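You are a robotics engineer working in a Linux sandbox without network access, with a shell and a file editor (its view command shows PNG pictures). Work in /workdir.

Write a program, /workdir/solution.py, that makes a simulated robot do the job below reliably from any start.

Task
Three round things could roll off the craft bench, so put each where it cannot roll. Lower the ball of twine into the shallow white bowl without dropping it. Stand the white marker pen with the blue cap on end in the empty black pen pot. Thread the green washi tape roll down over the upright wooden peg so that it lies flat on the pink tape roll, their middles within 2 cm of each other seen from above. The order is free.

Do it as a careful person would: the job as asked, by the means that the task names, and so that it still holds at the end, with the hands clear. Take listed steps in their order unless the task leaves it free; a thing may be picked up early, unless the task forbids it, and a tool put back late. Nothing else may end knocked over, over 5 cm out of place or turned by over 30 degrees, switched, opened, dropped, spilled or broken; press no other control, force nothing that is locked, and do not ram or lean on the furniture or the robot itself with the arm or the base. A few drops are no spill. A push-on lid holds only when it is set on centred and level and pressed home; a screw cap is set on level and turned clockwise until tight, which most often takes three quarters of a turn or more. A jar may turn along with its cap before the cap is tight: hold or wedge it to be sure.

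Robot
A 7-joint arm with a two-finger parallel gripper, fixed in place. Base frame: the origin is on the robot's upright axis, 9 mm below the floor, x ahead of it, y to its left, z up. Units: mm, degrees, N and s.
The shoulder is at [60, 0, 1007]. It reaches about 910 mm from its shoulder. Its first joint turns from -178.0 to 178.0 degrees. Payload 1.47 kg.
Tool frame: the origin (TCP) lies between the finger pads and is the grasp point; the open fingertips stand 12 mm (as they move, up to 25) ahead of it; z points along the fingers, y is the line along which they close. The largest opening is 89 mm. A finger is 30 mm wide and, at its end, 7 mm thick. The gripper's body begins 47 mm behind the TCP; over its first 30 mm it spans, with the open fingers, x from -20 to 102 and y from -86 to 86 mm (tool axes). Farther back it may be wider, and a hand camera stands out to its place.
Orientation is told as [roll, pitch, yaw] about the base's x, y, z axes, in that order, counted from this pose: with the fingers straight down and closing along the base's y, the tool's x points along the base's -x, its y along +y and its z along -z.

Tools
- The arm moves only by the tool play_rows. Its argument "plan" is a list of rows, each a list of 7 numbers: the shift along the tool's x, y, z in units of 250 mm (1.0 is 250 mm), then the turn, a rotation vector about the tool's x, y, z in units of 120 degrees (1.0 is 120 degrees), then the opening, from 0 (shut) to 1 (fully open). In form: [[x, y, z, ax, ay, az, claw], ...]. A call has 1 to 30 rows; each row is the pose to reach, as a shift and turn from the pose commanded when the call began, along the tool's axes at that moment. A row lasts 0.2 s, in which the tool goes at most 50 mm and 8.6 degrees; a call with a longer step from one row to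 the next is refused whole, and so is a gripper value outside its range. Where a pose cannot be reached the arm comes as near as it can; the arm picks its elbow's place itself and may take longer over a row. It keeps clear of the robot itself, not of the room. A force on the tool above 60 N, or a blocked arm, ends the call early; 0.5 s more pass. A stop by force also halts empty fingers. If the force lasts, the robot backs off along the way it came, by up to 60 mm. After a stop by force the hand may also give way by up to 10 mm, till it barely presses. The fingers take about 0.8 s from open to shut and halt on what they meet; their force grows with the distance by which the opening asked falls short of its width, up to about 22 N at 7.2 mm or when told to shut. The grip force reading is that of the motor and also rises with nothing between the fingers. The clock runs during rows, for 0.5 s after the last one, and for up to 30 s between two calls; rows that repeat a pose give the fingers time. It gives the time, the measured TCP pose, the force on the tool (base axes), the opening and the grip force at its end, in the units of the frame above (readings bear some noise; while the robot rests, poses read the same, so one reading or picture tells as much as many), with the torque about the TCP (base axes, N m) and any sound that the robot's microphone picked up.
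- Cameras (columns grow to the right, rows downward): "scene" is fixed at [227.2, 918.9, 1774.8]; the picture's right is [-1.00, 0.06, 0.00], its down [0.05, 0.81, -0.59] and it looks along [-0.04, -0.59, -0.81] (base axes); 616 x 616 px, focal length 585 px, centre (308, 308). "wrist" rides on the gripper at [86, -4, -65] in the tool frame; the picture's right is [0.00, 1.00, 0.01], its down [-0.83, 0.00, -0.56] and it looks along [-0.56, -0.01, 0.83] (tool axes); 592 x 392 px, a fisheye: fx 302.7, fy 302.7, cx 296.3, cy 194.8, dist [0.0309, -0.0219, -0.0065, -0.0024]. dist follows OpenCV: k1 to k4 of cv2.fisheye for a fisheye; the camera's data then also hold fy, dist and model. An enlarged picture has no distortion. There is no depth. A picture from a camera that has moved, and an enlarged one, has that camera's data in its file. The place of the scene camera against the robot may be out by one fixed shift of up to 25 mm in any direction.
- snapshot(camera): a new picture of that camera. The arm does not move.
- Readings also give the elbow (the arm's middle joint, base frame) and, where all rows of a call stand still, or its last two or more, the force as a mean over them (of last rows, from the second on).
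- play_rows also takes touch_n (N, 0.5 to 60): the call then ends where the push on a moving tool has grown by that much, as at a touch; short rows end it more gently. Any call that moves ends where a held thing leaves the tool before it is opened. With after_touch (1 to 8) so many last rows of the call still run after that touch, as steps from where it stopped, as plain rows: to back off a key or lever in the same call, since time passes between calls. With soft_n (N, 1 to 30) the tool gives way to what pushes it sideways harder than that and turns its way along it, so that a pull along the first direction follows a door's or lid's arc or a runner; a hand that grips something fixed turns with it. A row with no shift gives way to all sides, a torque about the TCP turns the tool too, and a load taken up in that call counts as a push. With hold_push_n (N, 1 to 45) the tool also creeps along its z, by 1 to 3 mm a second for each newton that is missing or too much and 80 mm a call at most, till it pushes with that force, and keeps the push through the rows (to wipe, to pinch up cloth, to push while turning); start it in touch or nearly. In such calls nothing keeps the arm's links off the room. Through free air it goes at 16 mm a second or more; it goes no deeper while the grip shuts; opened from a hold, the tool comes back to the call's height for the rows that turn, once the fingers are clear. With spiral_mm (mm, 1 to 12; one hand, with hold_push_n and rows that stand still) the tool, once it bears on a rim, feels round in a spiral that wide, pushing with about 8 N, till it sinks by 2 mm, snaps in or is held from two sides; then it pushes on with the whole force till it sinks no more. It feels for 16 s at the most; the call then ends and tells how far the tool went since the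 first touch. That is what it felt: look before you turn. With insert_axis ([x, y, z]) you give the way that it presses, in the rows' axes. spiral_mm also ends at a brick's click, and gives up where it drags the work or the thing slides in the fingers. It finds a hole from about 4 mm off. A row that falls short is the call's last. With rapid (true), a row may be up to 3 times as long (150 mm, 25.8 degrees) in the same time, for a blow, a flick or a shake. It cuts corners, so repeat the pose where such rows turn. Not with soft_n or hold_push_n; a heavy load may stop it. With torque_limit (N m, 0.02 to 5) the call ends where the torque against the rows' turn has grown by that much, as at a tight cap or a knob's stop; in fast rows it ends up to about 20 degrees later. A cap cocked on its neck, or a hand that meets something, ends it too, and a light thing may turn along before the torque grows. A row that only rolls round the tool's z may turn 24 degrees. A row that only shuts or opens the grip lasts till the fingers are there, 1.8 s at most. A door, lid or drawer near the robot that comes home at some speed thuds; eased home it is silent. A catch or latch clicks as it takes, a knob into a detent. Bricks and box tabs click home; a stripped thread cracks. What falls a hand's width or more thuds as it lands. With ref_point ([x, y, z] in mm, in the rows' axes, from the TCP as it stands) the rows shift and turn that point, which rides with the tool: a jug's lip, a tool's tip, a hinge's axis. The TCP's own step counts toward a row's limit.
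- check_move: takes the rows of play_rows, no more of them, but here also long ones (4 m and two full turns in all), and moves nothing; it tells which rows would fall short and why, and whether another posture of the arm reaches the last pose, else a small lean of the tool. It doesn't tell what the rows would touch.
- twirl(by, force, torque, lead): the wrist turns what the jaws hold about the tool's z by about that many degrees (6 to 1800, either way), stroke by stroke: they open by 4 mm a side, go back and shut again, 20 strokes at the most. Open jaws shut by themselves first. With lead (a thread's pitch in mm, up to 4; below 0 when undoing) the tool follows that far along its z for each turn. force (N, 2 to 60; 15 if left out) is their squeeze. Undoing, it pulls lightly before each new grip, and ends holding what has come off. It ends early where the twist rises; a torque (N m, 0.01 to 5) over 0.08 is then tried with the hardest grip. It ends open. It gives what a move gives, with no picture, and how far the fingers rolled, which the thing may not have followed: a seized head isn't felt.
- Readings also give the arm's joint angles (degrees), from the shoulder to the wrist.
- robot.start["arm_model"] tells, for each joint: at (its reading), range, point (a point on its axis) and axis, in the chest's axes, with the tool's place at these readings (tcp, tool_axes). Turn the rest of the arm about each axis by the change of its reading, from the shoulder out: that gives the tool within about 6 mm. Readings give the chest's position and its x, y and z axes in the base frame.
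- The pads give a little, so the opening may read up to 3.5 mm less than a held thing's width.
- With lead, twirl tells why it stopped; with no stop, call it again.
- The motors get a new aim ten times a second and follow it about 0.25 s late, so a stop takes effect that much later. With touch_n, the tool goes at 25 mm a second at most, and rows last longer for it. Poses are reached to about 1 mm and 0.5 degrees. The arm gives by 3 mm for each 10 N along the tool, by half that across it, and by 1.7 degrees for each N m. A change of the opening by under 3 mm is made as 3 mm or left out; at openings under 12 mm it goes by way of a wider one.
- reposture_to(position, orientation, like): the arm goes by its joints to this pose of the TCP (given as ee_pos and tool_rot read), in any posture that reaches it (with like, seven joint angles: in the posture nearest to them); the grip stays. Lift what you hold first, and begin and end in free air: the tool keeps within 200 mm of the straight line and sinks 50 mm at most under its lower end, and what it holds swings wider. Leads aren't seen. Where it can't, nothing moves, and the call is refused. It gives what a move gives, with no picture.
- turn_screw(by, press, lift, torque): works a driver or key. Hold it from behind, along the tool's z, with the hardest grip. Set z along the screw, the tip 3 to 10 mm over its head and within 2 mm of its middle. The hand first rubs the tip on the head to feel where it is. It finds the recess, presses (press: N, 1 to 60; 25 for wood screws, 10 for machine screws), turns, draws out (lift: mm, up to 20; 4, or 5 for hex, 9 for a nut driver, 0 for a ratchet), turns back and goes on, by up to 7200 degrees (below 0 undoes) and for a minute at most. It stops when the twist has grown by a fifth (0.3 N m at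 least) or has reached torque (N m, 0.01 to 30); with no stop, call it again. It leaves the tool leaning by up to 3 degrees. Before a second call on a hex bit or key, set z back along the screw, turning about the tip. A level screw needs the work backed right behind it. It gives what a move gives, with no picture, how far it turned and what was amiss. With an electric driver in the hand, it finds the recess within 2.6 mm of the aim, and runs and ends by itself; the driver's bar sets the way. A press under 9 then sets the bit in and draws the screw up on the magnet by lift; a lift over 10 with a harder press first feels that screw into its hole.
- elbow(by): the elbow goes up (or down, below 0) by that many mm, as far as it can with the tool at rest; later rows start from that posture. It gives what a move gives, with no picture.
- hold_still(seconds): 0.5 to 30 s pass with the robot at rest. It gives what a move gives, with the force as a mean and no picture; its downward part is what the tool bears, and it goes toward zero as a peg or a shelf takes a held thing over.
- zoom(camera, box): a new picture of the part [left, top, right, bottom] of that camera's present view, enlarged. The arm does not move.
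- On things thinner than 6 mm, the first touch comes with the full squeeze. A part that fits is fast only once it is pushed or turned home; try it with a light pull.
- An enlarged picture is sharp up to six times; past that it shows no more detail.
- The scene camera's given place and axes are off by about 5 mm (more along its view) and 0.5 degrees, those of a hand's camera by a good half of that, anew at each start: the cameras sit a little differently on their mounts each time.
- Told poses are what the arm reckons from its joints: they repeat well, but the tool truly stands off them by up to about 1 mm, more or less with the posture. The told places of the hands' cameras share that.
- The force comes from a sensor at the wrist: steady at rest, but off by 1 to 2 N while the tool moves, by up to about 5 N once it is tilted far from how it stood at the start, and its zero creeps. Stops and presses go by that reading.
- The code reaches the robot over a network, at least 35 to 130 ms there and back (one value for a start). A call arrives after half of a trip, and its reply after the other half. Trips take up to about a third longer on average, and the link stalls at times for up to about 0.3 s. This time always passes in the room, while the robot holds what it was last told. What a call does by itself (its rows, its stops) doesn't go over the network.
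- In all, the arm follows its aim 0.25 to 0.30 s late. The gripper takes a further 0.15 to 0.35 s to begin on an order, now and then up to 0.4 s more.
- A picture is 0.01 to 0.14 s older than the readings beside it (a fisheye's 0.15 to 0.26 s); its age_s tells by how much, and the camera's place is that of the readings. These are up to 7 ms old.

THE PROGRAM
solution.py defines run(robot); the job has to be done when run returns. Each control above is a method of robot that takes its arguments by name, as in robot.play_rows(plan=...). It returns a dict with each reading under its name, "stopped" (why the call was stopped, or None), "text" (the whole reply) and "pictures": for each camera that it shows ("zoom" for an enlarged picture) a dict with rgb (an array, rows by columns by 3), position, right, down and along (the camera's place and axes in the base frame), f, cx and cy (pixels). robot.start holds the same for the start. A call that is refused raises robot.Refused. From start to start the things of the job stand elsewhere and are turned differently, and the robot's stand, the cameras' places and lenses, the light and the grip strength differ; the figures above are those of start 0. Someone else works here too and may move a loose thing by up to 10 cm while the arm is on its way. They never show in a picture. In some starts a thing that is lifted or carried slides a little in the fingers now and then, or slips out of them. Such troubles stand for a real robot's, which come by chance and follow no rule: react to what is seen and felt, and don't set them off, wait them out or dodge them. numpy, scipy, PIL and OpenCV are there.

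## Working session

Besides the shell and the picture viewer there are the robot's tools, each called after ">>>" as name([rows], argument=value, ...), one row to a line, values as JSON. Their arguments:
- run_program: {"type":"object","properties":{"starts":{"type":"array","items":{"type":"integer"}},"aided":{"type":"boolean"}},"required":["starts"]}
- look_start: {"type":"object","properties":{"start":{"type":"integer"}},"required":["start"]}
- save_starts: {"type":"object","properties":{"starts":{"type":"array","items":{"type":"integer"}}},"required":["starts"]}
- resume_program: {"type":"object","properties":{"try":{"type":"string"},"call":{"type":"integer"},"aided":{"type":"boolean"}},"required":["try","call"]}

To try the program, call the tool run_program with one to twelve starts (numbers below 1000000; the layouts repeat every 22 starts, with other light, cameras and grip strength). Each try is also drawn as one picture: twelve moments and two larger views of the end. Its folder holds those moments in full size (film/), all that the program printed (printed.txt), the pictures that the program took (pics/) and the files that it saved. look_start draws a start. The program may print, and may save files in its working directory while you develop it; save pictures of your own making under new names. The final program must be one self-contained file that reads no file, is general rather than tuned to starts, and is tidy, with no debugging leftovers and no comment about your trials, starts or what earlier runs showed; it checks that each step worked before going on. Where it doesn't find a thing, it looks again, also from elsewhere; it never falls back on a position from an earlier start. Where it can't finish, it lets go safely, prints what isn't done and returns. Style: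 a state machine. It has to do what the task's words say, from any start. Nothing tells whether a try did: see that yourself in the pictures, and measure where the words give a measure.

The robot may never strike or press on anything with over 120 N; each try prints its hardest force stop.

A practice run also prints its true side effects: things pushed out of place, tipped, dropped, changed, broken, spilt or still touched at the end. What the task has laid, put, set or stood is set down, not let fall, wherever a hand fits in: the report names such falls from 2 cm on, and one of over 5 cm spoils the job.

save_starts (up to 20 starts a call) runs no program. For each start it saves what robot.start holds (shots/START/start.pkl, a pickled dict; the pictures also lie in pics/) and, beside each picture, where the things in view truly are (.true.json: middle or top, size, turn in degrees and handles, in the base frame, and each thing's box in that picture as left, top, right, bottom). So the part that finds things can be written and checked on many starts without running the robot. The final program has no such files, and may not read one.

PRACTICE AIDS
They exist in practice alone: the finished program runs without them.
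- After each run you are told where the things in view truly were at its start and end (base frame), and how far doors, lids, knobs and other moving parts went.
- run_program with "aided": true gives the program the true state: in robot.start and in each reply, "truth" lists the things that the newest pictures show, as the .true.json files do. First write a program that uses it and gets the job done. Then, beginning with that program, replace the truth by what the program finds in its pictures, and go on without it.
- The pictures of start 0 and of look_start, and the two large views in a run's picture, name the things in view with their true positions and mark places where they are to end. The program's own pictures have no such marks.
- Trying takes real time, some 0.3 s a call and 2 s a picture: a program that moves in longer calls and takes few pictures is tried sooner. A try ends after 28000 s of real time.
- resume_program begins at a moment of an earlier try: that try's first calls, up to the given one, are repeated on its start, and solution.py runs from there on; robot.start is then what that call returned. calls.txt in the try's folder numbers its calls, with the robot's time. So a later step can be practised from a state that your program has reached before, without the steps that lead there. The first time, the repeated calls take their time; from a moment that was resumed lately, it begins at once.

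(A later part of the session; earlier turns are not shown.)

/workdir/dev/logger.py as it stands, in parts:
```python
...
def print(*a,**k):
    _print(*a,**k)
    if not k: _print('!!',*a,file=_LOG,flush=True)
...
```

```bash
cd /workdir && sed -n 420,860p solution.py
```

```text
    slack = np.asarray(slack, float)
    state, score = np.zeros(7), 0.0
    for reach in reaches:
        now = solid.changed(state * slack)
        nudged = [solid.changed((state + 0.01 * e) * slack) for e in np.eye(7)]
        normal, pull, hits, total = np.eye(7), -state, 0.0, 0.0
        for view, outline in product(views, solid.kind.outlines):
            points, normals, way, strength, size, count = outline_edges(view, now, outline, reach)
            total += max(len(points), 0.4 * count)
            if len(points) == 0:
                continue
            spots = view.project(now.place(points))
            slopes = np.column_stack([np.sum((view.project(n.place(points)) - spots) * normals, 1) / 0.01
                                      for n in nudged])
            weights = strength / (1 + (way / max(0.5 * reach, size)) ** 2) ** 2 / (1 + size) ** 2
            normal += slopes.T @ (slopes * weights[:, None])
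            pull = pull + slopes.T @ (way * weights)
            hits += np.sum(strength * (np.abs(way) < 0.5 + size + 0.02 * solid.radius))
        state = np.clip(state + np.linalg.solve(normal, pull), -4, 4)
        score = hits / max(total, 1)
    return replace(solid.changed(state * slack), score=float(score))


GRID = 2.0
GOOD_FIT = 0.55


def grid_points(middle, half, z):
    """A level grid of points around a place."""
    steps = np.arange(-half, half + 1, GRID)
    x, y = np.meshgrid(middle[0] + steps, middle[1] + steps)
    return np.dstack([x, y, np.full_like(x, z)])


def in_reach(points):
    out = np.linalg.norm((points - SHOULDER)[..., :2], axis=-1)
    return (out > REACH[0]) & (out < REACH[1])


def ring_response(view, layer, grid, radius):
    """For each point of the grid, how well the colour ends on a circle around it."""
    pixels = view.project(grid)
    top = cv2.GaussianBlur(view.sample(layer, pixels), (0, 0), 1.0)
    free = cv2.erode(view.sample("free", pixels), np.ones((3, 3)))
    down, right = np.gradient(top)
    scale = free / (np.hypot(down, right) + 0.03)
    steps = np.arange(-int(radius / GRID) - 2, int(radius / GRID) + 3) * GRID
    x, y = np.meshgrid(steps, steps)
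    ring = np.exp(-((np.hypot(x, y) - radius) / GRID) ** 2)
    ring /= -ring.sum() * radius
    return cv2.filter2D(right * scale, -1, ring * x) + cv2.filter2D(down * scale, -1, ring * y)


def ring_guesses(kind, view, level, middle, half):
    """Likely places of a thing that stands on the level."""
    scales = np.linspace(0.84, 1.16, 2 + int(kind.radius / 8))
    grid = grid_points(middle, half, level)
    maps = np.array([np.mean([ring_response(view, layer, grid + UP * h * kind.length * s, r * kind.radius * s)
                              for r, h, layer in kind.rings], 0) for s in scales])
    best = maps.max(0) * in_reach(grid)
    peaks = np.argwhere((best == ndimage.maximum_filter(best, 21)) & (best > 0.22))
    for i, j in sorted(peaks, key=lambda p: -best[tuple(p)])[:3]:
        s = scales[maps[:, i, j].argmax()]
        yield Solid(kind, grid[i, j], np.eye(3), kind.radius * s, kind.length * s, float(best[i, j]))


def pen_guesses(view, level, middle, half):
    """Likely places of the lying marker: a blue cap with a small blue end in line with it."""
    grid = grid_points(middle, half, level + PEN.radius)
    pixels = view.project(grid)
    labels, count = ndimage.label(view.sample("blue", pixels) * view.sample("free", pixels) * in_reach(grid) > 0.4)
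    blobs = [grid[labels == k] for k in range(1, count + 1)]
    for cap, end in product(blobs, blobs):
        if 400 < len(cap) * GRID ** 2 < 1800 and 25 < len(end) * GRID ** 2 < 450:
            line = cap.mean(0) - end.mean(0)
            length = np.linalg.norm(line) / 0.8
            long_way = np.linalg.eigh(np.cov(cap.T))[1][:, 2]
            if 100 < length < 170 and abs(long_way @ unit(line)) > cos(20):
                yield Solid(PEN, end.mean(0) - 0.03 * line, frame(azimuth_of(line), 90),
                            length * PEN.radius / PEN.length, length, 1.0)


def showing(views, solid):
    """The views that show most of the solid."""
    points = np.vstack([solid.place(outline.shape) for outline in solid.kind.outlines])
    return [v for v in views if v.sample("free", v.project(points)).mean() > 0.7]


def settle(solid, views, rise=1.0):
    """Fit a thing that rests on a level, on its end or on its side."""
    slack = (rise, 8, 8, 10, 0) if solid.lying else (8, 8, rise, 0, 0)
    return fit(solid, showing(views, solid), (*slack, 0.06, solid.kind.stretch))


def find_again(solid, views):
    """Fit a resting thing whose size and height are known."""
    return fit(solid, views, (0.3, 6, 6, 5, 0, 0, 0) if solid.lying else (6, 6, 0.3, 0, 0, 0, 0))


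def best_of(solids):
    """The best fitting solid of a likely size, or None if none fits."""
    good = [s for s in solids if s.score > GOOD_FIT and 0.76 < s.radius / s.kind.radius < 1.3]
    return max(good, key=lambda s: s.score, default=None)


def candidates(kind, views, level, middle=None, half=420):
    """Fits at all places that look like the thing, around `middle` or under each camera."""
    guesses = []
    for view in views:
        area = (view.camera.point if middle is None else middle, half)
        guesses += pen_guesses(view, level, *area) if kind is PEN else ring_guesses(kind, view, level, *area)
    distinct = []
    for guess in sorted(guesses, key=lambda g: -g.score):
        if all(apart(guess.centre, other.centre) > 6 for other in distinct):
            distinct.append(guess)
    tipped = [guess.turned_to(frame(azimuth, 90))
              for guess in distinct[:3] for azimuth in (0, 45, 90, 135) if kind is TWINE]
    fits = [(settle(guess, views), guess.score) for guess in distinct[:10] + tipped]
    return [replace(found, score=min(found.score, 2 * likeness)) for found, likeness in fits]


def peg_through(pink, views, level):
    """The peg that stands in the pink roll's hole."""
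    foot = at_height(pink.centre, level)
    return best_of(settle(Solid(PEG, foot, np.eye(3), PEG.radius, length), views)
                   for length in np.linspace(0.8, 1.2, 5) * PEG.length)


class Clutter:
    """The other coloured things on the bench: columns of cells, out of which each view carves what it shows empty."""

    def __init__(self, views, level):
        floor = grid_points(SHOULDER, REACH[1], level)[::3, ::3]
        self.cells = floor[in_reach(floor)][:, None] + UP * np.arange(120, 0, -10)[:, None]
        self.filled = sum(view.sample("free", view.project(self.cells)) > 0.5 for view in views) >= 2
        self.carve(views)

    def keep(self, which):
        filled = self.filled & which
        self.cells, self.filled = self.cells[filled.any(1)], filled[filled.any(1)]

    def carve(self, views):
        for view in views:
            pixels = view.project(self.cells)
            self.keep((view.sample("painted", pixels) > 0.3) | (view.sample("free", pixels) <= 0.5))

    def leave_out(self, solid):
        self.keep(cKDTree(solid.surface()[:, :2]).query(self.cells[..., :2])[0] > 14)

    @property
    def points(self):
        """The filled cells and all below them."""
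        return self.cells[np.logical_or.accumulate(self.filled, 1)]


# ---------------------------------------------------------------- calibration

def remount(views, mount):
    for view in views:
        view.camera = view.tool.then(mount)


def mount_by_fingers(views, mount):
    """Shift the camera's mount so that the open fingers show where they are known to be."""
    view, lightest = copy(views[0]), np.max([v.rgb for v in views], 0)
    view.layers = colour_layers(lightest, bench_colour(lightest))
    view.camera = mount
    fingers = fit(Solid(OPEN_FINGERS, np.zeros(3), np.eye(3), 1, 1), [view], (5, 5, 5, 0, 0, 0, 0),
                  (12, 8, 6, 4, 3, 2, 1.5, 1, 1))
    return mount.shifted(-fingers.foot) if fingers.score > GOOD_FIT else mount


def calibrate(views, mount):
    """The hand camera's true mount and the bench's height, from a row of overlapping views."""
    mount = mount_by_fingers(views, mount)
    remount(views, mount)
    pairs = [(a, b, *shared_details(a, b)) for a, b in zip(views, views[1:])]
    heights = [detail_heights(*pair) for pair in pairs]
    every = np.concatenate(heights)
    support = (np.abs(every[:, None] - every) < 4).sum(1)
    if support.max(initial=0) < 25:
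        return mount, None
    level = every[support.argmax()]
    flat = [(a, b, p[np.abs(h - level) < 8], q[np.abs(h - level) < 8])
            for (a, b, p, q), h in zip(pairs, heights)]

    def turned(values):
        return Pose(np.zeros(3), turn(values[:3])).then(mount)

    def gaps(values):
        remount(views, turned(values))
        return np.concatenate([3 * values[:3]] + [(a.on_level(p, values[3]) - b.on_level(q, values[3])).ravel()
                                                  for a, b, p, q in flat])

    values = least_squares(gaps, [0, 0, 0, level], loss="cauchy", f_scale=0.7).x
    mount = mount_by_fingers(views, turned(values))
    remount(views, mount)
    return mount, float(values[3])


# ---------------------------------------------------------------- arm, camera and surroundings

class Hitch(Exception):
    """A step didn't go as planned."""


def tool_pose(reading):
    turned = Rotation.from_euler("xyz", reading["tool_rot"], degrees=True).as_matrix()
    return Pose(np.array(reading["ee_pos"], float), turned @ TOOL_DOWN)


class Chain:
    """The arm's joints, for working out postures before they are asked for."""
    EASY_RANGE = np.array([(-165, 165), (-45, 105), (-165, 165), (47, 164), (-145, 145), (-50, 150), (-165, 165)])
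    STRETCHED = 42.0        # the elbow's angle from which the arm has no reach to spare
    LEVER = 300.0           # the shift that weighs as much as a turn of one radian

    def __init__(self, start):
        model = start["arm_model"]
        chest = Pose(np.array(start["chest position"]), np.array(start["chest axes"]).T)
        self.at = np.array(model["at"])
        self.axes = np.array(model["axis"]) @ chest.axes.T
        self.points = chest.place(np.array(model["point"]))
        self.tool = chest.then(Pose(np.array(model["tcp"]), np.array(model["tool_axes"]).T))

    def links(self, angles):
        """How the link behind each joint has moved from where the model tells it."""
        links = [Pose(np.zeros(3), np.eye(3))]
        for point, turned in zip(self.points, turn(self.axes * (angles - self.at)[:, None])):
            links.append(links[-1].then(Pose(point - turned @ point, turned)))
        return links[1:]

    def pose(self, angles):
        return self.links(angles)[-1].then(self.tool)

    def slopes(self, links):
        """How the tool shifts, in units of LEVER, and turns with each joint."""
        axes = np.array([link.axes @ axis for link, axis in zip(links, self.axes)])
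        points = np.array([link.place(point) for link, point in zip(links, self.points)])
        return np.vstack([np.cross(axes, links[-1].place(self.tool.point) - points).T / self.LEVER, axes.T])

    def solve(self, goal, angles):
        """Angles near the given ones that reach a pose with the third joint unchanged, or None."""
        angles = np.array(angles, float)
        for _ in range(30):
            links = self.links(angles)
            tool = links[-1].then(self.tool)
            miss = np.append((goal.point - tool.point) / self.LEVER,
                             Rotation.from_matrix(goal.axes @ tool.axes.T).as_rotvec())
            if np.abs(miss).max() < 5e-4:
                return angles if angles[3] > self.STRETCHED else None
            slopes = self.slopes(links) * (np.arange(7) != 2)
            step = slopes.T @ np.linalg.solve(slopes @ slopes.T + 3e-4 * np.eye(6), miss)
            angles += np.degrees(step) / max(1.0, np.abs(step).max() / 0.4)
        return None

    def steadiness(self, angles):
        """From 0 in a singular posture, in which the arm can't hold a pose, up to 1 well away from those."""
        return min(1.0, np.linalg.norm(self.slopes(self.links(angles)), -2) / 0.12)

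    def is_steady(self, angles):
        return angles is not None and self.steadiness(angles) == 1.0

    def is_easy(self, angles):
        """Whether a posture is steady, has room in all joints and keeps the wrist off the robot's column."""
        return (self.is_steady(angles) and apart(self.links(angles)[4].place(self.points[4]), SHOULDER) > 170
                and np.all((angles > self.EASY_RANGE[:, 0]) & (angles < self.EASY_RANGE[:, 1])))

    def posture(self, route):
        """Angles with the elbow up for the first pose, from which the whole route is easy, or None."""
        first, choices = route[0], []
        twist = wrap(azimuth_of(first.ahead) - bearing(first.point))
        for roll, bend in ((0, 50), (0, -40), (80, 50), (-80, 50)):
            run = [self.solve(first, [bearing(first.point), 10, 0, 110, roll, bend, -twist - roll])]
            if run[0] is None:
                continue
            run[0] = wrap(run[0])
            for pose in steps_along(route, 45):
                run.append(self.solve(pose, run[-1]) if self.is_easy(run[-1]) else None)
            if self.is_easy(run[-1]):
                strain = max(abs(angles[4]) + abs(angles[6]) / 2 + 3 * max(0, -35 - angles[5]) for angles in run)
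                choices.append((strain, run[0]))
        return min(choices, key=lambda choice: choice[0])[1] if choices else None


class Arm:
    """Moves the tool and keeps the newest reading; `aim` is the pose that was last commanded."""

    def __init__(self, robot):
        self.robot = robot
        self.chain = Chain(robot.start)
        self.reading = robot.start
        self.aim = self.pose
        self.asked_opening = FULL_OPENING

    @property
    def pose(self):
        return tool_pose(self.reading)

    @property
    def angles(self):
        return np.array(self.reading["joint angles"], float)

    @property
    def opening(self):
        return float(np.clip(self.reading["opening"], 0, FULL_OPENING))

    def call(self, control, **arguments):
        try:
            return getattr(self.robot, control)(**arguments)
        except self.robot.Refused as refusal:
            raise Hitch(f"{control} was refused: {refusal}") from refusal

    def command(self, aim, control, **arguments):
        self.reading = self.call(control, **arguments)
        self.aim = self.pose if self.reading["stopped"] else aim

    def check_arrival(self):
        if self.reading["stopped"] or not self.pose.is_near(self.aim, 8, 5):
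            self.aim = self.pose
            raise Hitch(f"the arm didn't get there ({self.reading['stopped'] or 'it fell short'})")

    def rows(self, poses):
        return [[*(shift / 250).tolist(), *(twist / 120).tolist(), self.asked_opening / FULL_OPENING]
                for shift, twist in map(self.aim.way_to, poses)]

    def follow(self, poses, **options):
        for first in range(0, len(poses), 30):
            piece = poses[first:first + 30]
            self.command(piece[-1], "play_rows", plan=self.rows(piece), **options)
            if self.reading["stopped"]:
                break

    def check_reach(self, *route):
        if "fall short" in self.call("check_move", plan=self.rows(steps_along([self.aim, *route], 40)))["text"]:
            raise Hitch("the way down is out of reach")

    def move(self, goal, stride=25.0):
        """Go in a straight line through free air."""
        self.follow(steps_along([self.aim, goal], stride) + [goal] * 2)
        self.check_arrival()

    def lower(self, z, stride, force):
        """Go straight down to a height; tell whether a touch ended the way."""
        goal = self.aim.raised(z - self.aim.point[2])
        self.follow(steps_along([self.aim, goal], stride) + [goal], touch_n=force)
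        if not self.reading["stopped"]:
            self.check_arrival()
        return bool(self.reading["stopped"])

    def swing(self, angles, most, splits=6):
        """Go by the joints through free air; a move that turns one too far, or is refused, is made in two."""
        pose, start = self.chain.pose(angles), self.angles
        turned = Rotation.from_matrix(pose.axes @ TOOL_DOWN).as_euler("xyz", degrees=True)
        if np.abs(angles - start).max() < most or not splits:
            try:
                self.command(pose, "reposture_to", position=pose.point.tolist(), orientation=turned.tolist(),
                             like=angles.tolist())
            except Hitch:
                if not splits:
                    raise
            else:
                self.check_arrival()
                return
        stops = [start + (angles - start) * share for share in (0.5, 0.4, 0.6, 0.3, 0.7, 0.2, 0.8)]
        self.swing(max(stops, key=self.chain.steadiness), most, splits - 1)
        self.swing(angles, most, splits - 1)

    def rest(self):
        self.command(self.aim, "hold_still", seconds=0.5)
        self.check_arrival()

    def grip(self, opening):
        self.asked_opening = float(np.clip(opening, 0, FULL_OPENING))
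        row = [0.0] * 6 + [self.asked_opening / FULL_OPENING]
        self.reading = self.call("play_rows", plan=[row] * 4)


class Eye:
    """The hand camera."""

    def __init__(self, arm):
        self.arm = arm
        self.lens = arm.robot.start["pictures"]["wrist"]
        self.told_mount = arm.pose.inverse().then(camera_pose(self.lens))
        self.mount = self.told_mount
        self.usual_white = None
        self.size = np.array(np.shape(self.lens["rgb"])[1::-1])

    def aim_from(self, azimuth, out, z, lean=0.0):
        """The tool pose that has the camera at a place about the shoulder, with free sight down and outward."""
        along = self.mount.axes[:, 2]
        place = SHOULDER + heading(azimuth) * out + UP * z
        return aim_with(self.mount.point, place, frame(azimuth, azimuth_of((along[2], -along[0])) - 10 + lean))

    def enlarge(self, box, load):
        """An enlarged view, taken again for as long as the arm hasn't come to rest."""
        for _ in range(4):
            picture = self.arm.call("zoom", camera="wrist", box=[int(v) for v in box])["pictures"]["zoom"]
            tool = camera_pose(picture).then(self.told_mount.inverse())
            if tool.is_near(self.arm.pose, 1.3, 0.5):
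                break
            self.arm.rest()
        view = View(picture, tool, self.usual_white)
        remount([view], self.mount)
        for part in jaw_parts(self.arm.opening) + [PALM] + ([load.solid.surface()] if load else []):
            view.cover(view.tool.place(part))
        return view

    def wide(self, load=None):
        return self.enlarge(np.tile(self.size, 2) * [0.16, 0, 0.84, 0.84], load)

    def close(self, point, radius, load=None):
        """A view of the ball of space about a point."""
        ball = point + radius * revolve(*[(cos(a), sin(a)) for a in range(-75, 76, 25)], count=16)
        rays = unit(self.arm.pose.then(self.mount).inverse().place(ball))
        angle = np.minimum(np.arccos(rays[:, 2]), 1.2)
        bent = angle * np.polyval([*self.lens["dist"][::-1], 1], angle ** 2)
        pixels = unit(rays[:, :2]) * bent[:, None] * self.lens["f"] + [self.lens["cx"], self.lens["cy"]]
        low = np.clip(pixels.min(0), self.size * [0.1, 0], self.size * [0.7, 0.8])
        return self.enlarge([*low, *np.clip(pixels.max(0), low + 60, self.size * [0.9, 1])], load)


class Surroundings:
    """The bench and the points on it that convex parts, which ride with the tool, have to keep clear of."""
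    RISES = (40, 90, 150)
    ARCHES = (0, 4, 11, 19, 28)
    SAFE_GAP = 24.0

    def __init__(self, level, points, parts):
        self.level, self.points, self.body = level, points, np.vstack(parts)
        hulls = [np.unique(ConvexHull(part).equations.round(4), axis=0) for part in parts]
        self.planes, self.firsts = np.vstack(hulls), np.cumsum([0] + [len(hull) for hull in hulls[:-1]])

    def gap(self, poses):
        """The least gap to the points at these poses of the tool."""
        gap = 100.0
        for pose in poses:
            local = pose.inverse().place(self.points)
            local = local[np.all((local > self.body.min(0) - 40) & (local < self.body.max(0) + 40), 1)]
            if len(local):
```

```bash
cd /workdir && sed -n 860,1230p solution.py
```

```text
            if len(local):
                outside = self.planes[:, :3] @ local.T + self.planes[:, 3:]
                gap = min(gap, np.maximum.reduceat(outside, self.firsts).min())
        return gap

    def swing_gap(self, chain, start, end):
        """The least gap on a joint move; one that sags or bulges far counts as tight."""
        count = 2 + int(np.max(np.abs(end - start) / [2.5, 2.5, 4, 3, 6, 6, 8]))
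        poses = [chain.pose(angles) for angles in np.linspace(start, end, count)]
        path = np.array([pose.point for pose in poses])
        sag = min(path[0, 2], path[-1, 2]) - path[:, 2].min()
        bulge = np.linalg.norm(path - np.linspace(path[0], path[-1], count), axis=1).max()
        headroom = min(pose.place(self.body)[:, 2].min() for pose in poses) - self.level
        return min(self.gap(poses), headroom, self.SAFE_GAP + 35 - sag, self.SAFE_GAP + 170 - bulge)

    def postures_over(self, chain, angles):
        """The posture for each rise up to which the tool can go steadily in a straight line."""
        postures = {0: angles}
        for rise in range(10, max(self.RISES) + 1, 10):
            angles = chain.solve(chain.pose(postures[0]).raised(rise), angles)
            if not chain.is_steady(angles):
                break
            if rise in self.RISES:
                postures[rise] = angles
        return postures

    def route(self, chain, start, goal):
        """The lowest clear way between two postures: a straight rise, joint moves and a straight descent."""
        leaving, arriving = self.postures_over(chain, start), self.postures_over(chain, goal)
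        ways = []
        for up, arch, down in sorted(product(leaving, self.ARCHES, arriving), key=lambda w: sum(w) + 10 * w[1]):
            a, b = leaving[up], arriving[down]
            stops = [(a + b) / 2 - arch * (np.arange(7) == 1), b] if arch else [b]
            if chain.is_steady(stops[0]):
                ways.append((min(self.swing_gap(chain, *leg) for leg in zip([a, *stops], stops)), up, stops, down))
                if ways[-1][0] >= self.SAFE_GAP:
                    break
        gap, *way = max(ways, key=lambda entry: entry[0])
        if gap < 5:
            raise Hitch("there is no clear way")
        return way


# ---------------------------------------------------------------- the three tasks

TWISTS = [0] + [side * twist for twist in range(30, 136, 15) for side in (-1, 1)]


@dataclass(frozen=True)
class Grasp:
    """A way to take a thing. `twist` turns the hand away from the arm's plane."""
    twist: float
    tilt: float
    cost: float
    final: bool = True      # false where it only serves to move the thing to a freer spot
    lean: float = 0.0       # tips the hand sideways


@dataclass(eq=False)
class Load:
    """A thing in the fingers."""
    taken_at: Pose
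    taken_as: Solid         # in tool axes, with its own y along the fingers' line
    solid: Solid            # the same, as last seen
    up: np.ndarray          # what is to point up in the holder, in the solid's own axes
    offers_left: int = 3    # how often it may still be brought to its holder in this grip

    @property
    def bottom(self):
        return self.solid.centre - self.solid.axes @ self.up * self.solid.length / 2

    def setting_aim(self, seat, twist):
        """The tool pose that stands it upright on the seat."""
        up = self.solid.axes @ self.up
        return aim_with(self.bottom, seat, frame(bearing(seat) + twist, azimuth_of((-up[2], up[0]))))


class Task:
    """Moving one thing to its holder; the subclasses say how it is held and where it is to rest."""
    kind = holder = None
    spare = 24.0                    # how much wider than the thing the fingers open to take it
    hover = 45.0                    # how far over the grasp the hand has its last free look
    stand_off = (100, 0, 10)        # from how far back, aside and up the holder is seen past the load
    slide = (6, 1, 6, 0, 0, 0, 0)   # how the load may shift in the fingers
    least_gap = 0.0                 # between the hand and the holder, with the thing on its seat
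    play = 1.5                      # how far off the holder's middle the thing may be lowered
    leeway = 12.0                   # how far from its expected height the seat may be felt
    relief = 0.0                    # how far the fingers rise before they open, so as not to drag the seat

    def width(self, thing):
        return 2 * thing.radius

    def upward(self, thing, aim):
        return UP

    def load(self, thing, aim):
        held = thing.moved(aim.inverse())
        x = unit(np.cross([0.001, 1, 0], held.axis))
        held = held.turned_to(np.column_stack([x, np.cross(held.axis, x), held.axis]))
        return Load(aim, held, held, self.upward(thing, aim) @ aim.axes @ held.axes)

    def as_held(self, view, load):
        """The load as the view shows it; it counts as slid only where that fits clearly better."""
        unmoved = fit(load.taken_as.moved(view.tool), [view], (1.5, 1.5, 1.5, 0, 0, 0, 0), (3, 2, 1.5, 1.5))
        guesses = [load.solid.moved(view.tool.raised(by)) for by in (0, -7, 7)]
        slid = max((fit(guess, [view], self.slide) for guess in guesses), key=lambda solid: solid.score)
        return slid if slid.score > unmoved.score + 0.15 else unmoved


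class TwineTask(Task):
    """The fingers reach just past the ball's middle, so that they stay over the bowl's rim."""
    kind, holder = TWINE, BOWL
    spare = 30.0
    hover = 70.0
    stand_off = (40, 0, 10)
    slide = (5, 5, 5, 0, 0, 0, 0)
    least_gap = -np.inf

    def width(self, thing):
        return 1.9 * thing.radius

    def grasps(self, thing):
        square = wrap(azimuth_of(thing.axis) - bearing(thing.centre) + np.arange(0, 360, 90))
        return [Grasp(twist, tilt, abs(twist) / 60 + cost)
                for twist in (square if thing.lying else range(-100, 101, 20))
                for tilt, cost in ((3, 0), (16, 1), (32, 2.5))]

    def grasp_aim(self, thing, grasp, level):
        touch = np.array([-grasp.tilt / 4, 0, fingertip(self.width(thing)) - 7])
        return aim_with(touch, thing.centre - UP * 1.5, frame(bearing(thing.centre) + grasp.twist, grasp.tilt))

    def seat(self, things):
        return things[BOWL].foot + UP * 6

    def holder_shows(self, view, things, load):
        """Whether the holder shows under the load."""
        view.cover(load.solid.moved(view.tool).place(TWINE.outlines[0].shape * [1.1, 1.1, 1]))
        seen = find_again(things[BOWL], [view])
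        return seen.score > 0.35 and apart(seen.centre, things[BOWL].centre) < 7

    def result(self, views, things):
        """The thing as it rests in its holder, or None if it doesn't."""
        ball = replace(things[TWINE], foot=self.seat(things), axes=np.eye(3))
        core = ball.place(revolve((0.25, 0.8), (0.45, 0.7), (0.7, 0.5)))
        if min(view.share("tan", core) for view in views) < 0.75:
            return None
        for view in views:
            view.cover(ball.place(TWINE.outlines[0].shape))
        return ball if find_again(things[BOWL], views).score > 0.35 else None


class PenTask(Task):
    """The pen is taken by one end, with the camera over that end, and swung upright; cap up if it can be."""
    kind, holder = PEN, POT
    spare = 26.0
    stand_off = (65, 80, 10)
    play = 8.0
    leeway = 18.0
    # With the cap or the other end nearest the camera: each arc's height, radius, colour layer and its step.
    ARCS = {True: ((1, -0.7, "blue", 1), (0.66, 0.95, "china", 1), (0.055, 0.92, "china", -1)),
            False: ((0, -0.92, "blue", 1), (0.055, 0.95, "china", 1), (0.66, 0.92, "china", -1))}

    def grasps(self, thing):
        """By either end; else by the middle, with the hand leaning outward as far as its reach asks."""
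        twists = wrap(azimuth_of(thing.axis) - bearing(thing.centre) + np.array([0, 180]))
        by_end = [Grasp(twist, tilt, abs(twist) / 150 + 2 * end + cost)
                  for end, twist in enumerate(twists) for tilt, cost in ((-24, 0), (-15, 1.2), (-6, 3.5))]
        return by_end + [Grasp(twist, 28 * out * cos(twist), abs(twist) / 150 + 9 + out, False, -13 * out * sin(twist))
                         for twist in twists for out in (0, 0.35, 0.7, 1)]

    def grasp_aim(self, thing, grasp, level):
        azimuth = bearing(thing.centre) + grasp.twist
        azimuth += wrap(2 * (azimuth_of(thing.axis) - azimuth)) / 2
        low_side = -1 if grasp.tilt > 0 else 1
        corner = np.array([low_side * FINGER_HALF_WIDTH, 0, fingertip(self.width(thing))])
        place = thing.centre + heading(azimuth) * (thing.length / 2 - 10 if grasp.final else low_side * 10)
        dip = (thing.radius + self.spare / 2) * abs(sin(grasp.lean))
        axes = turn(heading(azimuth) * grasp.lean) @ frame(azimuth, grasp.tilt)
        return aim_with(corner, at_height(place, level + 1 + dip), axes)

    def upward(self, thing, aim):
        return thing.axis * np.sign(thing.axis @ aim.axes[:, 0])

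    def as_held(self, view, load):
        """Seen nearly end on, the pen shows three arcs: its near end and the two ends of its light barrel.

        It counts as slid only where all three are found."""
        pen, cap_near = load.taken_as.moved(view.tool), load.up[2] > 0
        pads = pen.centre + pen.axes @ load.up * (pen.length / 2 - 22)
        facing = np.sign((view.camera.point - pads) @ pen.axes[:, 0])
        onward = unit(view.project(pen.centre) - view.project(pads)) * view.f / 150
        moves = np.array(list(product(np.arange(-5, 6), np.arange(-16, 17), np.arange(-16, 16.1, 0.5))))
        shifts, swivels = moves[:, :2] @ pen.axes[:, ::2].T, turn(moves[:, 2:] * pen.axes[:, 1])
        scores = np.zeros(len(moves))
        for height, radius, layer, sign in self.ARCS[cap_near]:
            arc = pen.place(np.array([[(facing * radius * cos(a), radius * sin(a) + aside, height)
                                       for a in (-35, 0, 35)] for aside in np.linspace(-0.4, 0.4, 5)]))
            pixels = view.project((pads + shifts)[:, None, None] + np.einsum("mij,abj->mabi", swivels, arc - pads))
            steps = sign * (view.sample(layer, pixels + onward) - view.sample(layer, pixels - onward))
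            scores += np.tanh(steps.min(2).max(1) / 0.5) / 3
        size = np.linalg.norm(moves / [8, 14, 10], axis=1)
        doubt = np.where(scores > 0.85, 0.1, 1.0) * (size > 0.4)
        best = np.argmax(scores - 0.08 * size - doubt)
        return replace(pen.moved(aim_with(pads, pads + shifts[best], swivels[best])), score=float(scores[best]))

    def seat(self, things):
        return things[POT].foot + UP * 5

    def holder_shows(self, view, things, load):
        view.cover(load.solid.moved(view.tool).surface())
        floor = revolve(*[(radius, 0.04) for radius in np.arange(0.1, 0.85, 0.1)])
        return view.share("black", things[POT].place(floor)) > 0.5

    def result(self, views, things):
        pot, pen = find_again(things[POT], views), things[PEN]
        space = np.vstack([grid_points(pot.top, pot.radius + 30, z).reshape(-1, 3)
                           for z in np.arange(pot.top[2] + 6, pot.top[2] + 60, 3)])
        blue = space[np.all([view.sample("blue", view.project(space)) > 0.5 for view in views], 0)]
        if len(blue) < 15 or pot.score < GOOD_FIT:
            return None
        line = blue[blue[:, 2] >= np.median(blue[:, 2])].mean(0) - self.seat(things)
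        lean = azimuth_of((line[2], np.hypot(*line[:2])))
        return replace(pen, foot=self.seat(things), axes=frame(azimuth_of(line), 180 - lean))


class RollTask(Task):
    """The roll is held by the pads' corners, so that the peg passes in front of the leaning hand."""
    kind, holder = ROLL, PEG
    least_gap = 4.0
    relief = 2.0

    def grasps(self, thing):
        return [Grasp(twist, tilt, abs(twist) / 60 + cost, final) for twist in TWISTS
                for tilt, cost, final in ((46, 0, True), (28, 6, False), (12, 6, False))]

    def grasp_aim(self, thing, grasp, level):
        azimuth = bearing(thing.centre) + grasp.twist
        corner = np.array([-FINGER_HALF_WIDTH, 0, fingertip(self.width(thing))])
        place = thing.centre - heading(azimuth) * (46 - grasp.tilt) / 3
        return aim_with(corner, at_height(place, level + 1.5), frame(azimuth, grasp.tilt))

    def seat(self, things):
        return at_height(things[PEG].top, things[PINK].top[2])

    def holder_shows(self, view, things, load):
        return (view.share("tan", things[PEG].place(revolve((0.2, 1), (0.5, 1)))) > 0.4
                and view.share("pink", things[PINK].place(revolve((0.8, 1), (0.9, 1)))) > 0.1)

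    def result(self, views, things):
        roll = fit(replace(things[ROLL], foot=self.seat(things), axes=np.eye(3)), views, (6, 6, 6, 6, 6, 0, 0))
        flat = roll.axis[2] > cos(10) and abs(roll.foot[2] - things[PINK].top[2]) < 6
        return roll if flat and roll.score > 0.45 and apart(roll.centre, things[PINK].centre) < 17 else None


# ---------------------------------------------------------------- the state machine

class State(Enum):
    SURVEY = auto()
    CHOOSE = auto()
    FIND = auto()
    APPROACH = auto()
    TAKE = auto()
    CARRY = auto()
    SET_DOWN = auto()
    SET_ASIDE = auto()
    CHECK = auto()
    REVIEW = auto()
    RECOVER = auto()
    FINISH = auto()
    DONE = auto()


SURVEYS = 3
TRIES_PER_TASK = 8
RECOVERIES = 6
LOADED_SWING = 38.0     # the most that a joint turns in one move while the hand carries something
PEG_FOOT = Kind("peg's foot", 38.0, 11.5, ())


class Job:
    """Each state has a method of its name, which returns the next state."""

    def __init__(self, robot):
        self.arm = Arm(robot)
        self.eye = Eye(self.arm)
        self.survey_height = self.arm.pose.point[2] + 90
        self.bench_bearings = [bearing(self.arm.pose.point)]
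        self.surveys = 0
        self.level = self.clutter = None
        self.things = {}
        self.bench_spots = []
        self.tasks = [TwineTask(), RollTask(), PenTask()]
        self.tries = Counter()
        self.used = Counter()       # how often each way of turning the hand has been tried
        self.done, self.reviewed = set(), set()
        self.task = self.grasp = self.load = self.gripped_width = self.twist = None

    def run(self):
        state, failed_recoveries = State.SURVEY, 0
        while state is not State.DONE:
            try:
                state = getattr(self, state.name.lower())()
            except (Hitch, ValueError, IndexError) as hitch:
                print(f"{state.name}: {hitch}")
                failed_recoveries += state in (State.RECOVER, State.SET_ASIDE)
                state = State.RECOVER if failed_recoveries < RECOVERIES else State.FINISH

    # ------------------------------------------------------------ moving

    def surroundings(self, opening, load=None, but=()):
        """What the hand, with a load, has to keep clear of, but for the named kinds."""
        solids = [solid for kind, solid in self.things.items() if kind not in but]
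        if PEG in self.things:
            solids.append(Solid(PEG_FOOT, self.things[PEG].foot, np.eye(3), PEG_FOOT.radius, PEG_FOOT.length))
        points = np.vstack([self.clutter.points] + [solid.surface() for solid in solids])
        return Surroundings(self.level, points, self.hand(opening) + ([load.solid.surface()] if load else []))

    def hand(self, opening):
        return jaw_parts(min(opening, FULL_OPENING)) + wrist_parts(self.eye.mount)

    def travel(self, goal, *onward):
        """Go to a pose, in a posture that also suits the poses that are to follow."""
        arm = self.arm
        posture = arm.chain.posture([goal, *onward])
        if posture is None:
            raise Hitch("the place is out of reach")
        up, stops, down = 0, [posture], 0
        if self.level is not None:
            up, stops, down = self.surroundings(arm.opening, self.load).route(arm.chain, arm.angles, posture)
        if up:
            arm.move(arm.aim.raised(up))
        for stop in stops:
            arm.swing(stop, LOADED_SWING if self.load else np.inf)
        if down:
            arm.move(goal)
        else:
            arm.rest()

    # ------------------------------------------------------------ looking

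    def sweep(self, first, out):
        """Views in a row along the bench, to both sides for as long as its top lies within reach."""
        views = {}
        for step in (-24, 24):
            for azimuth in first + step * np.arange(6):
                if azimuth not in views:
                    self.travel(self.eye.aim_from(azimuth, out, self.survey_height))
                    views[azimuth] = self.eye.wide()
                elif len(views) > 1:
                    self.travel(self.eye.aim_from(first - step, out, self.survey_height))
                ahead = np.array([SHOULDER + heading(azimuth + step + a) * far + UP * (self.survey_height - 460)
                                  for a in (-3, 0, 3) for far in range(560, 801, 20)])
                if abs(azimuth + step) > 118 or views[azimuth].share("white", ahead) < 0.15:
                    break
        self.bench_bearings = sorted(views)
        return [views[azimuth] for azimuth in self.bench_bearings]

    def note(self, seen):
        """Keep a thing's newest place; the pink roll goes along with its peg."""
        if seen.kind is PEG:
            self.things[PINK] = self.things[PINK].moved(Pose(seen.foot - self.things[PEG].foot, np.eye(3)))
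        self.things[seen.kind] = seen

    def locate(self, kind, views, **area):
        """Find a thing in the views and keep its place; the peg is found by its pink roll."""
        if kind is PEG:
            pink = best_of(candidates(PINK, views, self.level + PEG_FOOT.length, **area))
            found = [pink and peg_through(pink, views, self.level), pink]
        else:
            found = [best_of(candidates(kind, views, self.level, **area))]
        if all(found):
```

```bash
cd /workdir && sed -n 1230,1560p solution.py
```

```text
        if all(found):
            for solid in found:
                self.things[solid.kind] = solid
                self.clutter.leave_out(solid)
        return found[0]

    def views_over(self, point, radius, height):
        """Two views of a place, from either side above it."""
        height = max(height, 400) if self.load else height
        out = float(np.clip(apart(point, SHOULDER), 460, 730))
        lean = azimuth_of((height, apart(point, SHOULDER) - out))
        side = np.degrees(90 / out) * (1 if bearing(self.arm.pose.point) > bearing(point) else -1)
        views = []
        for azimuth in (bearing(point) + side, bearing(point) - side):
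            self.travel(self.eye.aim_from(azimuth, out, self.level + height, lean))
            views.append(self.eye.close(point, radius, self.load))
        self.clutter.carve(views)
        return views

    def search(self, kind, out, order):
        """Look for a thing along the whole bench."""
        views = []
        for azimuth in self.bench_bearings[::order]:
            self.travel(self.eye.aim_from(azimuth + 6 * order, out, self.survey_height))
            views.append(self.eye.wide(self.load))
        return self.locate(kind, views)

    def inspect(self, kind):
        """Measure a thing from close by; where it is gone, look around it and then everywhere."""
        def measure(radius=115, height=300):
            middle = self.things[kind].centre
            return self.locate(kind, self.views_over(middle, radius, height), middle=middle, half=radius + 40)

        if kind in self.things and (measure() or measure(260, 420) and measure()):
            return True
        return any(self.search(kind, out, order) and measure() for out, order in ((480, 1), (620, -1)))

    def in_place(self, task):
        """Look whether the task's thing rests in its holder, from a second height if need be."""
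        for height in (330, 380):
            result = task.result(self.views_over(self.things[task.holder].centre, 115, height), self.things)
            if result:
                self.things[task.kind] = result
                return True
        return False

    def look_again(self, kind):
        """See from where the hand is that a thing still stands where it did."""
        thing = self.things[kind]
        seen = find_again(thing, [self.eye.close(thing.centre, thing.extent + 28, self.load)])
        if seen.score > 0.45:
            self.note(seen)
        return seen.score > 0.45

    def holding(self):
        return abs(self.arm.opening - self.gripped_width) < 4

    def look_at_load(self):
        """See how the load sits in the fingers now."""
        if not self.holding():
            raise Hitch(f"the {self.task.kind.name} isn't in the fingers")
        load = self.load
        view = self.eye.close(self.arm.pose.place(load.solid.centre), load.solid.extent + 20)
        seen = self.task.as_held(view, load)
        if seen.score < 0.5:
            load.offers_left = 0
            raise Hitch(f"the {self.task.kind.name} doesn't show where it was gripped")
        load.solid = seen.moved(view.tool.inverse())
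        return view

    # ------------------------------------------------------------ planning

    @staticmethod
    def crowding(gap):
        return max(0.0, 25 - gap) / 10 + max(0.0, 8 - gap)

    def clears_holder(self, load):
        """Whether the hand stays off the holder when it has the load on its seat."""
        task = self.task
        holder = Surroundings(self.level, self.things[task.holder].wall(), self.hand(task.width(load.solid)))
        return holder.gap([load.setting_aim(task.seat(self.things), 0)]) > task.least_gap

    def plan_setting(self, load):
        """The hand's best twist at the holder and its aims: to look from, over the seat and on it."""
        if not self.clears_holder(load):
            return None
        task, width = self.task, self.task.width(load.solid)
        seat, top = task.seat(self.things), self.things[task.holder].top
        beside = self.surroundings(width + 12, but=(task.kind, task.holder, PINK))
        above = self.surroundings(width, load, but=(task.kind, task.holder))

        def cost(twist):
            down = load.setting_aim(seat, twist)
            gap = beside.gap([down.raised(rise) for rise in range(0, 121, 30)])
            return abs(twist) / 60 + self.crowding(gap) + self.used[task.holder, twist] if gap > 1 else np.inf

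        costs = {twist: cost(twist) for twist in TWISTS}
        for twist, side in product(sorted((t for t in costs if costs[t] < np.inf), key=costs.get), (1, -1)):
            down = load.setting_aim(seat, twist)
            over = down.raised(top[2] - seat[2] + 15)
            inward = down.axes[:, 1] * np.sign(down.axes[:, 1] @ (np.mean(self.bench_spots, 0) - seat))
            back = over.swung(task.stand_off @ np.array([-down.ahead, side * inward, UP]))
            sight = unit(back.place(self.eye.mount.point) - top)
            backs = (back.shifted(sight * extra) for extra in range(0, 161, 20))
            back = next((b for b in backs if above.gap(steps_along([over, b], 25)) > 15), None)
            if back and self.arm.chain.posture([back, over, down]) is not None:
                return twist, [back, over, down]
        return None

    def clear_grasps(self, thing):
        """The grasps that have room and are in reach, best first, with their costs."""
        task, ranked = self.task, []
        around = self.surroundings(task.width(thing) + task.spare, but=(task.kind,))
        for grasp in task.grasps(thing):
            aim = task.grasp_aim(thing, grasp, self.level)
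            gap = around.gap(aim.raised(rise) for rise in (0, 25, 50, 90))
            if gap > 1:
                repeats = self.used[task.kind, round(grasp.twist / 15)]
                ranked.append((grasp.cost + self.crowding(gap) + repeats, grasp, aim))
        for cost, grasp, aim in sorted(ranked, key=lambda entry: entry[0]):
            if self.arm.chain.posture([aim.raised(task.hover), aim]) is not None:
                yield cost, grasp, aim

    def plan_grasp(self):
        """The best grasp with which the arm also reaches the holder, or None."""
        thing = self.things[self.task.kind]
        for _, grasp, aim in self.clear_grasps(thing):
            if not grasp.final or self.plan_setting(self.task.load(thing, aim)):
                return grasp
        return None

    def plan_free_spot(self):
        """The nearest aim that lays the load on the bench where it can be taken again with ease."""
        load, task = self.load, self.task
        around = self.surroundings(self.arm.opening + 12, load)
        origin = load.taken_at.place(load.solid.centre)
        spots = [origin] + [a + (b - a) * t for a, b in product(self.bench_spots, repeat=2) for t in (0.2, 0.4)]
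        for spot in sorted(spots, key=lambda spot: apart(spot, origin)):
            aim = load.taken_at.swung(at_height(spot - origin, 0))
            if (around.gap(aim.raised(rise) for rise in (0, 40, 80)) > 15
                    and self.arm.chain.posture([aim.raised(50), aim]) is not None
                    and any(cost < 4 for cost, _, _ in self.clear_grasps(load.taken_as.moved(aim)))):
                return aim
        return load.taken_at

    # ------------------------------------------------------------ states

    def survey(self):
        """Look along the bench, set the camera right by what it shows, and find everything."""
        self.surveys += 1
        self.arm.grip(FULL_OPENING)
        first = self.bench_bearings[len(self.bench_bearings) // 2] + 8 * (self.surveys - 1)
        views = self.sweep(first, 490 + 30 * self.surveys)
        mount, level = calibrate(views, self.eye.told_mount)
        if level is None:
            raise Hitch("the bench top wasn't found")
        self.eye.mount, self.eye.usual_white = mount, np.median([view.white for view in views], 0)
        self.level, self.clutter, self.things = level, Clutter(views, level), {}
        missing = [kind for task in self.tasks for kind in (task.kind, task.holder) if not self.locate(kind, views)]
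        self.bench_spots = [solid.centre for solid in self.things.values()]
        if sum(solid.score > 0.75 for solid in self.things.values()) < 5 and self.surveys < SURVEYS:
            return State.SURVEY
        for kind in missing:
            self.inspect(kind)
        return State.CHOOSE

    def choose(self):
        waiting = [t for t in self.tasks if t not in self.done and self.tries[t] < TRIES_PER_TASK]
        if not waiting:
            return State.REVIEW if self.done - self.reviewed else State.FINISH
        self.task = min(waiting, key=lambda task: self.tries[task] // 4)
        self.tries[self.task] += 1
        self.reviewed.clear()
        return State.FIND

    def find(self):
        task = self.task
        found = [self.inspect(kind) for kind in (task.holder, task.kind)]
        thing, holder = self.things.get(task.kind), self.things.get(task.holder)
        if all(found) and apart(thing.centre, holder.centre) > 25:
            return State.APPROACH
        if thing and holder:
            return State.CHECK
        raise Hitch(f"the {(task.holder if thing else task.kind).name} wasn't found")

    def approach(self):
        task, arm = self.task, self.arm
        self.grasp = self.plan_grasp()
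        if not self.grasp:
            self.views_over(self.things[task.kind].centre, 260, 420)
            self.grasp = self.plan_grasp()
        if not self.grasp:
            self.tasks.append(self.tasks.pop(self.tasks.index(task)))
            raise Hitch(f"there is no clear way to take the {task.kind.name}")
        aim = task.grasp_aim(self.things[task.kind], self.grasp, self.level)
        arm.grip(task.width(self.things[task.kind]) + task.spare)
        self.travel(aim.raised(task.hover), aim)
        if not self.look_again(task.kind):
            raise Hitch(f"the {task.kind.name} is no longer where it was")
        return State.TAKE

    def take(self):
        task, arm = self.task, self.arm
        self.used[task.kind, round(self.grasp.twist / 15)] += 1
        aim = task.grasp_aim(self.things[task.kind], self.grasp, self.level)
        arm.check_reach(aim)
        arm.move(aim.raised(task.hover))
        if arm.lower(aim.point[2] + 6, 4, 4):
            raise Hitch("the fingers met something on their way down")
        if not self.look_again(task.kind):
            raise Hitch(f"the {task.kind.name} isn't between the fingers")
        if arm.lower(aim.point[2], 1.5, 4):
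            arm.move(arm.aim.raised(2))
        arm.grip(0)
        width = task.width(self.things[task.kind])
        self.load, self.gripped_width = task.load(self.things.pop(task.kind), arm.pose), arm.opening
        if abs(arm.opening - width) > 4 + 0.15 * width:
            self.let_go(task.hover)
            raise Hitch(f"the fingers didn't close on the {task.kind.name}")
        arm.move(arm.aim.raised(32), stride=10)
        return State.CARRY if self.grasp.final else State.SET_ASIDE

    def carry(self):
        task = self.task
        self.load.offers_left -= 1
        self.look_at_load()
        plan = self.plan_setting(self.load)
        if not plan:
            self.load.offers_left = 0
            raise Hitch(f"there is no clear way to the {task.holder.name}")
        self.twist, aims = plan
        self.used[task.holder, self.twist] += 1
        self.travel(*aims)
        self.look_at_load()
        if not self.look_again(task.holder):
            self.inspect(task.holder)
            raise Hitch(f"the {task.holder.name} didn't show where it was")
        return State.SET_DOWN

    def set_down(self):
        task, arm, load = self.task, self.arm, self.load
        seat, holder = task.seat(self.things), self.things[task.holder]
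        rise = holder.top[2] - seat[2] + 15
        for _ in range(4):
            if not self.clears_holder(load):
                raise Hitch(f"in this grip the hand would meet the {holder.kind.name}")
            down = load.setting_aim(seat, self.twist)
            over = down.raised(rise)
            arm.check_reach(over, down)
            arm.move(over, stride=20)
            view = self.look_at_load()
            if apart(down.place(load.bottom), seat) < task.play:
                break
        else:
            raise Hitch(f"the {task.kind.name} doesn't keep still in the fingers")
        if not task.holder_shows(view, self.things, load):
            raise Hitch(f"the {holder.kind.name} doesn't show under the {task.kind.name}")
        height = aim_with(load.bottom, seat, down.axes).point[2]
        early = arm.lower(height + task.leeway, 3, 3.5)
        seated = not early and arm.lower(height - task.leeway, 1, 2.5)
        if not seated and self.holding():
            arm.move(over)
            raise Hitch(f"the {task.kind.name} met {'something too soon' if early else 'nothing to rest on'}")
        if task.relief:
            arm.move(arm.aim.raised(task.relief))
        self.let_go(rise + 10)
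        return State.CHECK

    def set_aside(self):
        """Lay the load on a free spot, to take it anew from there."""
        aim = self.plan_free_spot()
        lowest = aim.place(self.load.solid.surface())[:, 2].min()
        self.travel(aim.raised(35 + max(0.0, self.level - lowest)), aim)
        self.arm.lower(aim.point[2] - 3, 2, 6)
        self.let_go(60)
        return State.CHOOSE

    def let_go(self, rise):
        """Open the fingers a little and draw them out upward."""
        self.things[self.task.kind] = self.load.solid.moved(self.arm.pose)
        self.load = None
        self.arm.grip(self.arm.opening + 11)
        self.arm.move(self.arm.aim.raised(rise), stride=12)

    def check(self):
        if not self.in_place(self.task):
            raise Hitch(f"the {self.task.kind.name} isn't in its place")
        self.done.add(self.task)
        self.reviewed.add(self.task)
        return State.CHOOSE

    def review(self):
        """See that what was done earlier still holds."""
        task = next(t for t in reversed(self.tasks) if t in self.done - self.reviewed)
        self.reviewed.add(task)
        if not self.in_place(task):
            self.done.remove(task)
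        return State.CHOOSE

    def recover(self):
        """Go on with the load if the fingers still have it; else get the hand up and free."""
        arm, load = self.arm, self.load
        arm.grip(arm.asked_opening)
        if self.level is None:
            return State.SURVEY if self.surveys < SURVEYS else State.FINISH
        if load and arm.opening > 5:
            return State.CARRY if load.offers_left > 0 and self.grasp.final and self.holding() else State.SET_ASIDE
        if load:
            below = Pose(at_height(arm.pose.point, load.taken_at.point[2]), load.taken_at.axes)
            self.things[self.task.kind] = load.taken_as.moved(below)
            self.load = None
        arm.move(arm.aim.raised(max(0.0, self.level + 100 - arm.aim.point[2])))
        return State.CHOOSE

    def finish(self):
        try:
            if self.load:
                self.arm.lower(self.load.taken_at.point[2] - 3, 3, 5)
                self.let_go(60)
        except Hitch as hitch:
            print(f"FINISH: {hitch}")
        for task in self.tasks:
            print(f"{task.kind.name}: {'in its place' if task in self.done else 'NOT DONE'}")
        return State.DONE


def run(robot):
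    Job(robot).run()
```

```bash
cd /workdir && python3 - <<'E'
import ast,collections
t=ast.parse(open('solution.py').read())
uses=collections.Counter()
for n in ast.walk(t):
    if isinstance(n,ast.Name) and isinstance(n.ctx,ast.Load): uses[n.id]+=1
    if isinstance(n,ast.Attribute) and isinstance(n.ctx,ast.Load): uses[n.attr]+=1
defs=[]
for n in ast.walk(t):
    if isinstance(n,(ast.FunctionDef,ast.ClassDef)): defs.append(n.name)
    if isinstance(n,ast.Name) and isinstance(n.ctx,ast.Store): defs.append(n.id)
    if isinstance(n,ast.Attribute) and isinstance(n.ctx,ast.Store): defs.append(n.attr)
    if isinstance(n,ast.alias): defs.append((n.asname or n.name).split('.')[0])
print(sorted({d for d in defs if not uses[d]}))
E
grep -n -E "open\(|truth|pickle|import os|\.save|imwrite" solution.py; cp solution.py dev/final_v5.py
```

```text
['_', '__init__', 'approach', 'carry', 'check', 'choose', 'find', 'finish', 'recover', 'review', 'set_aside', 'set_down', 'survey', 'take']
```

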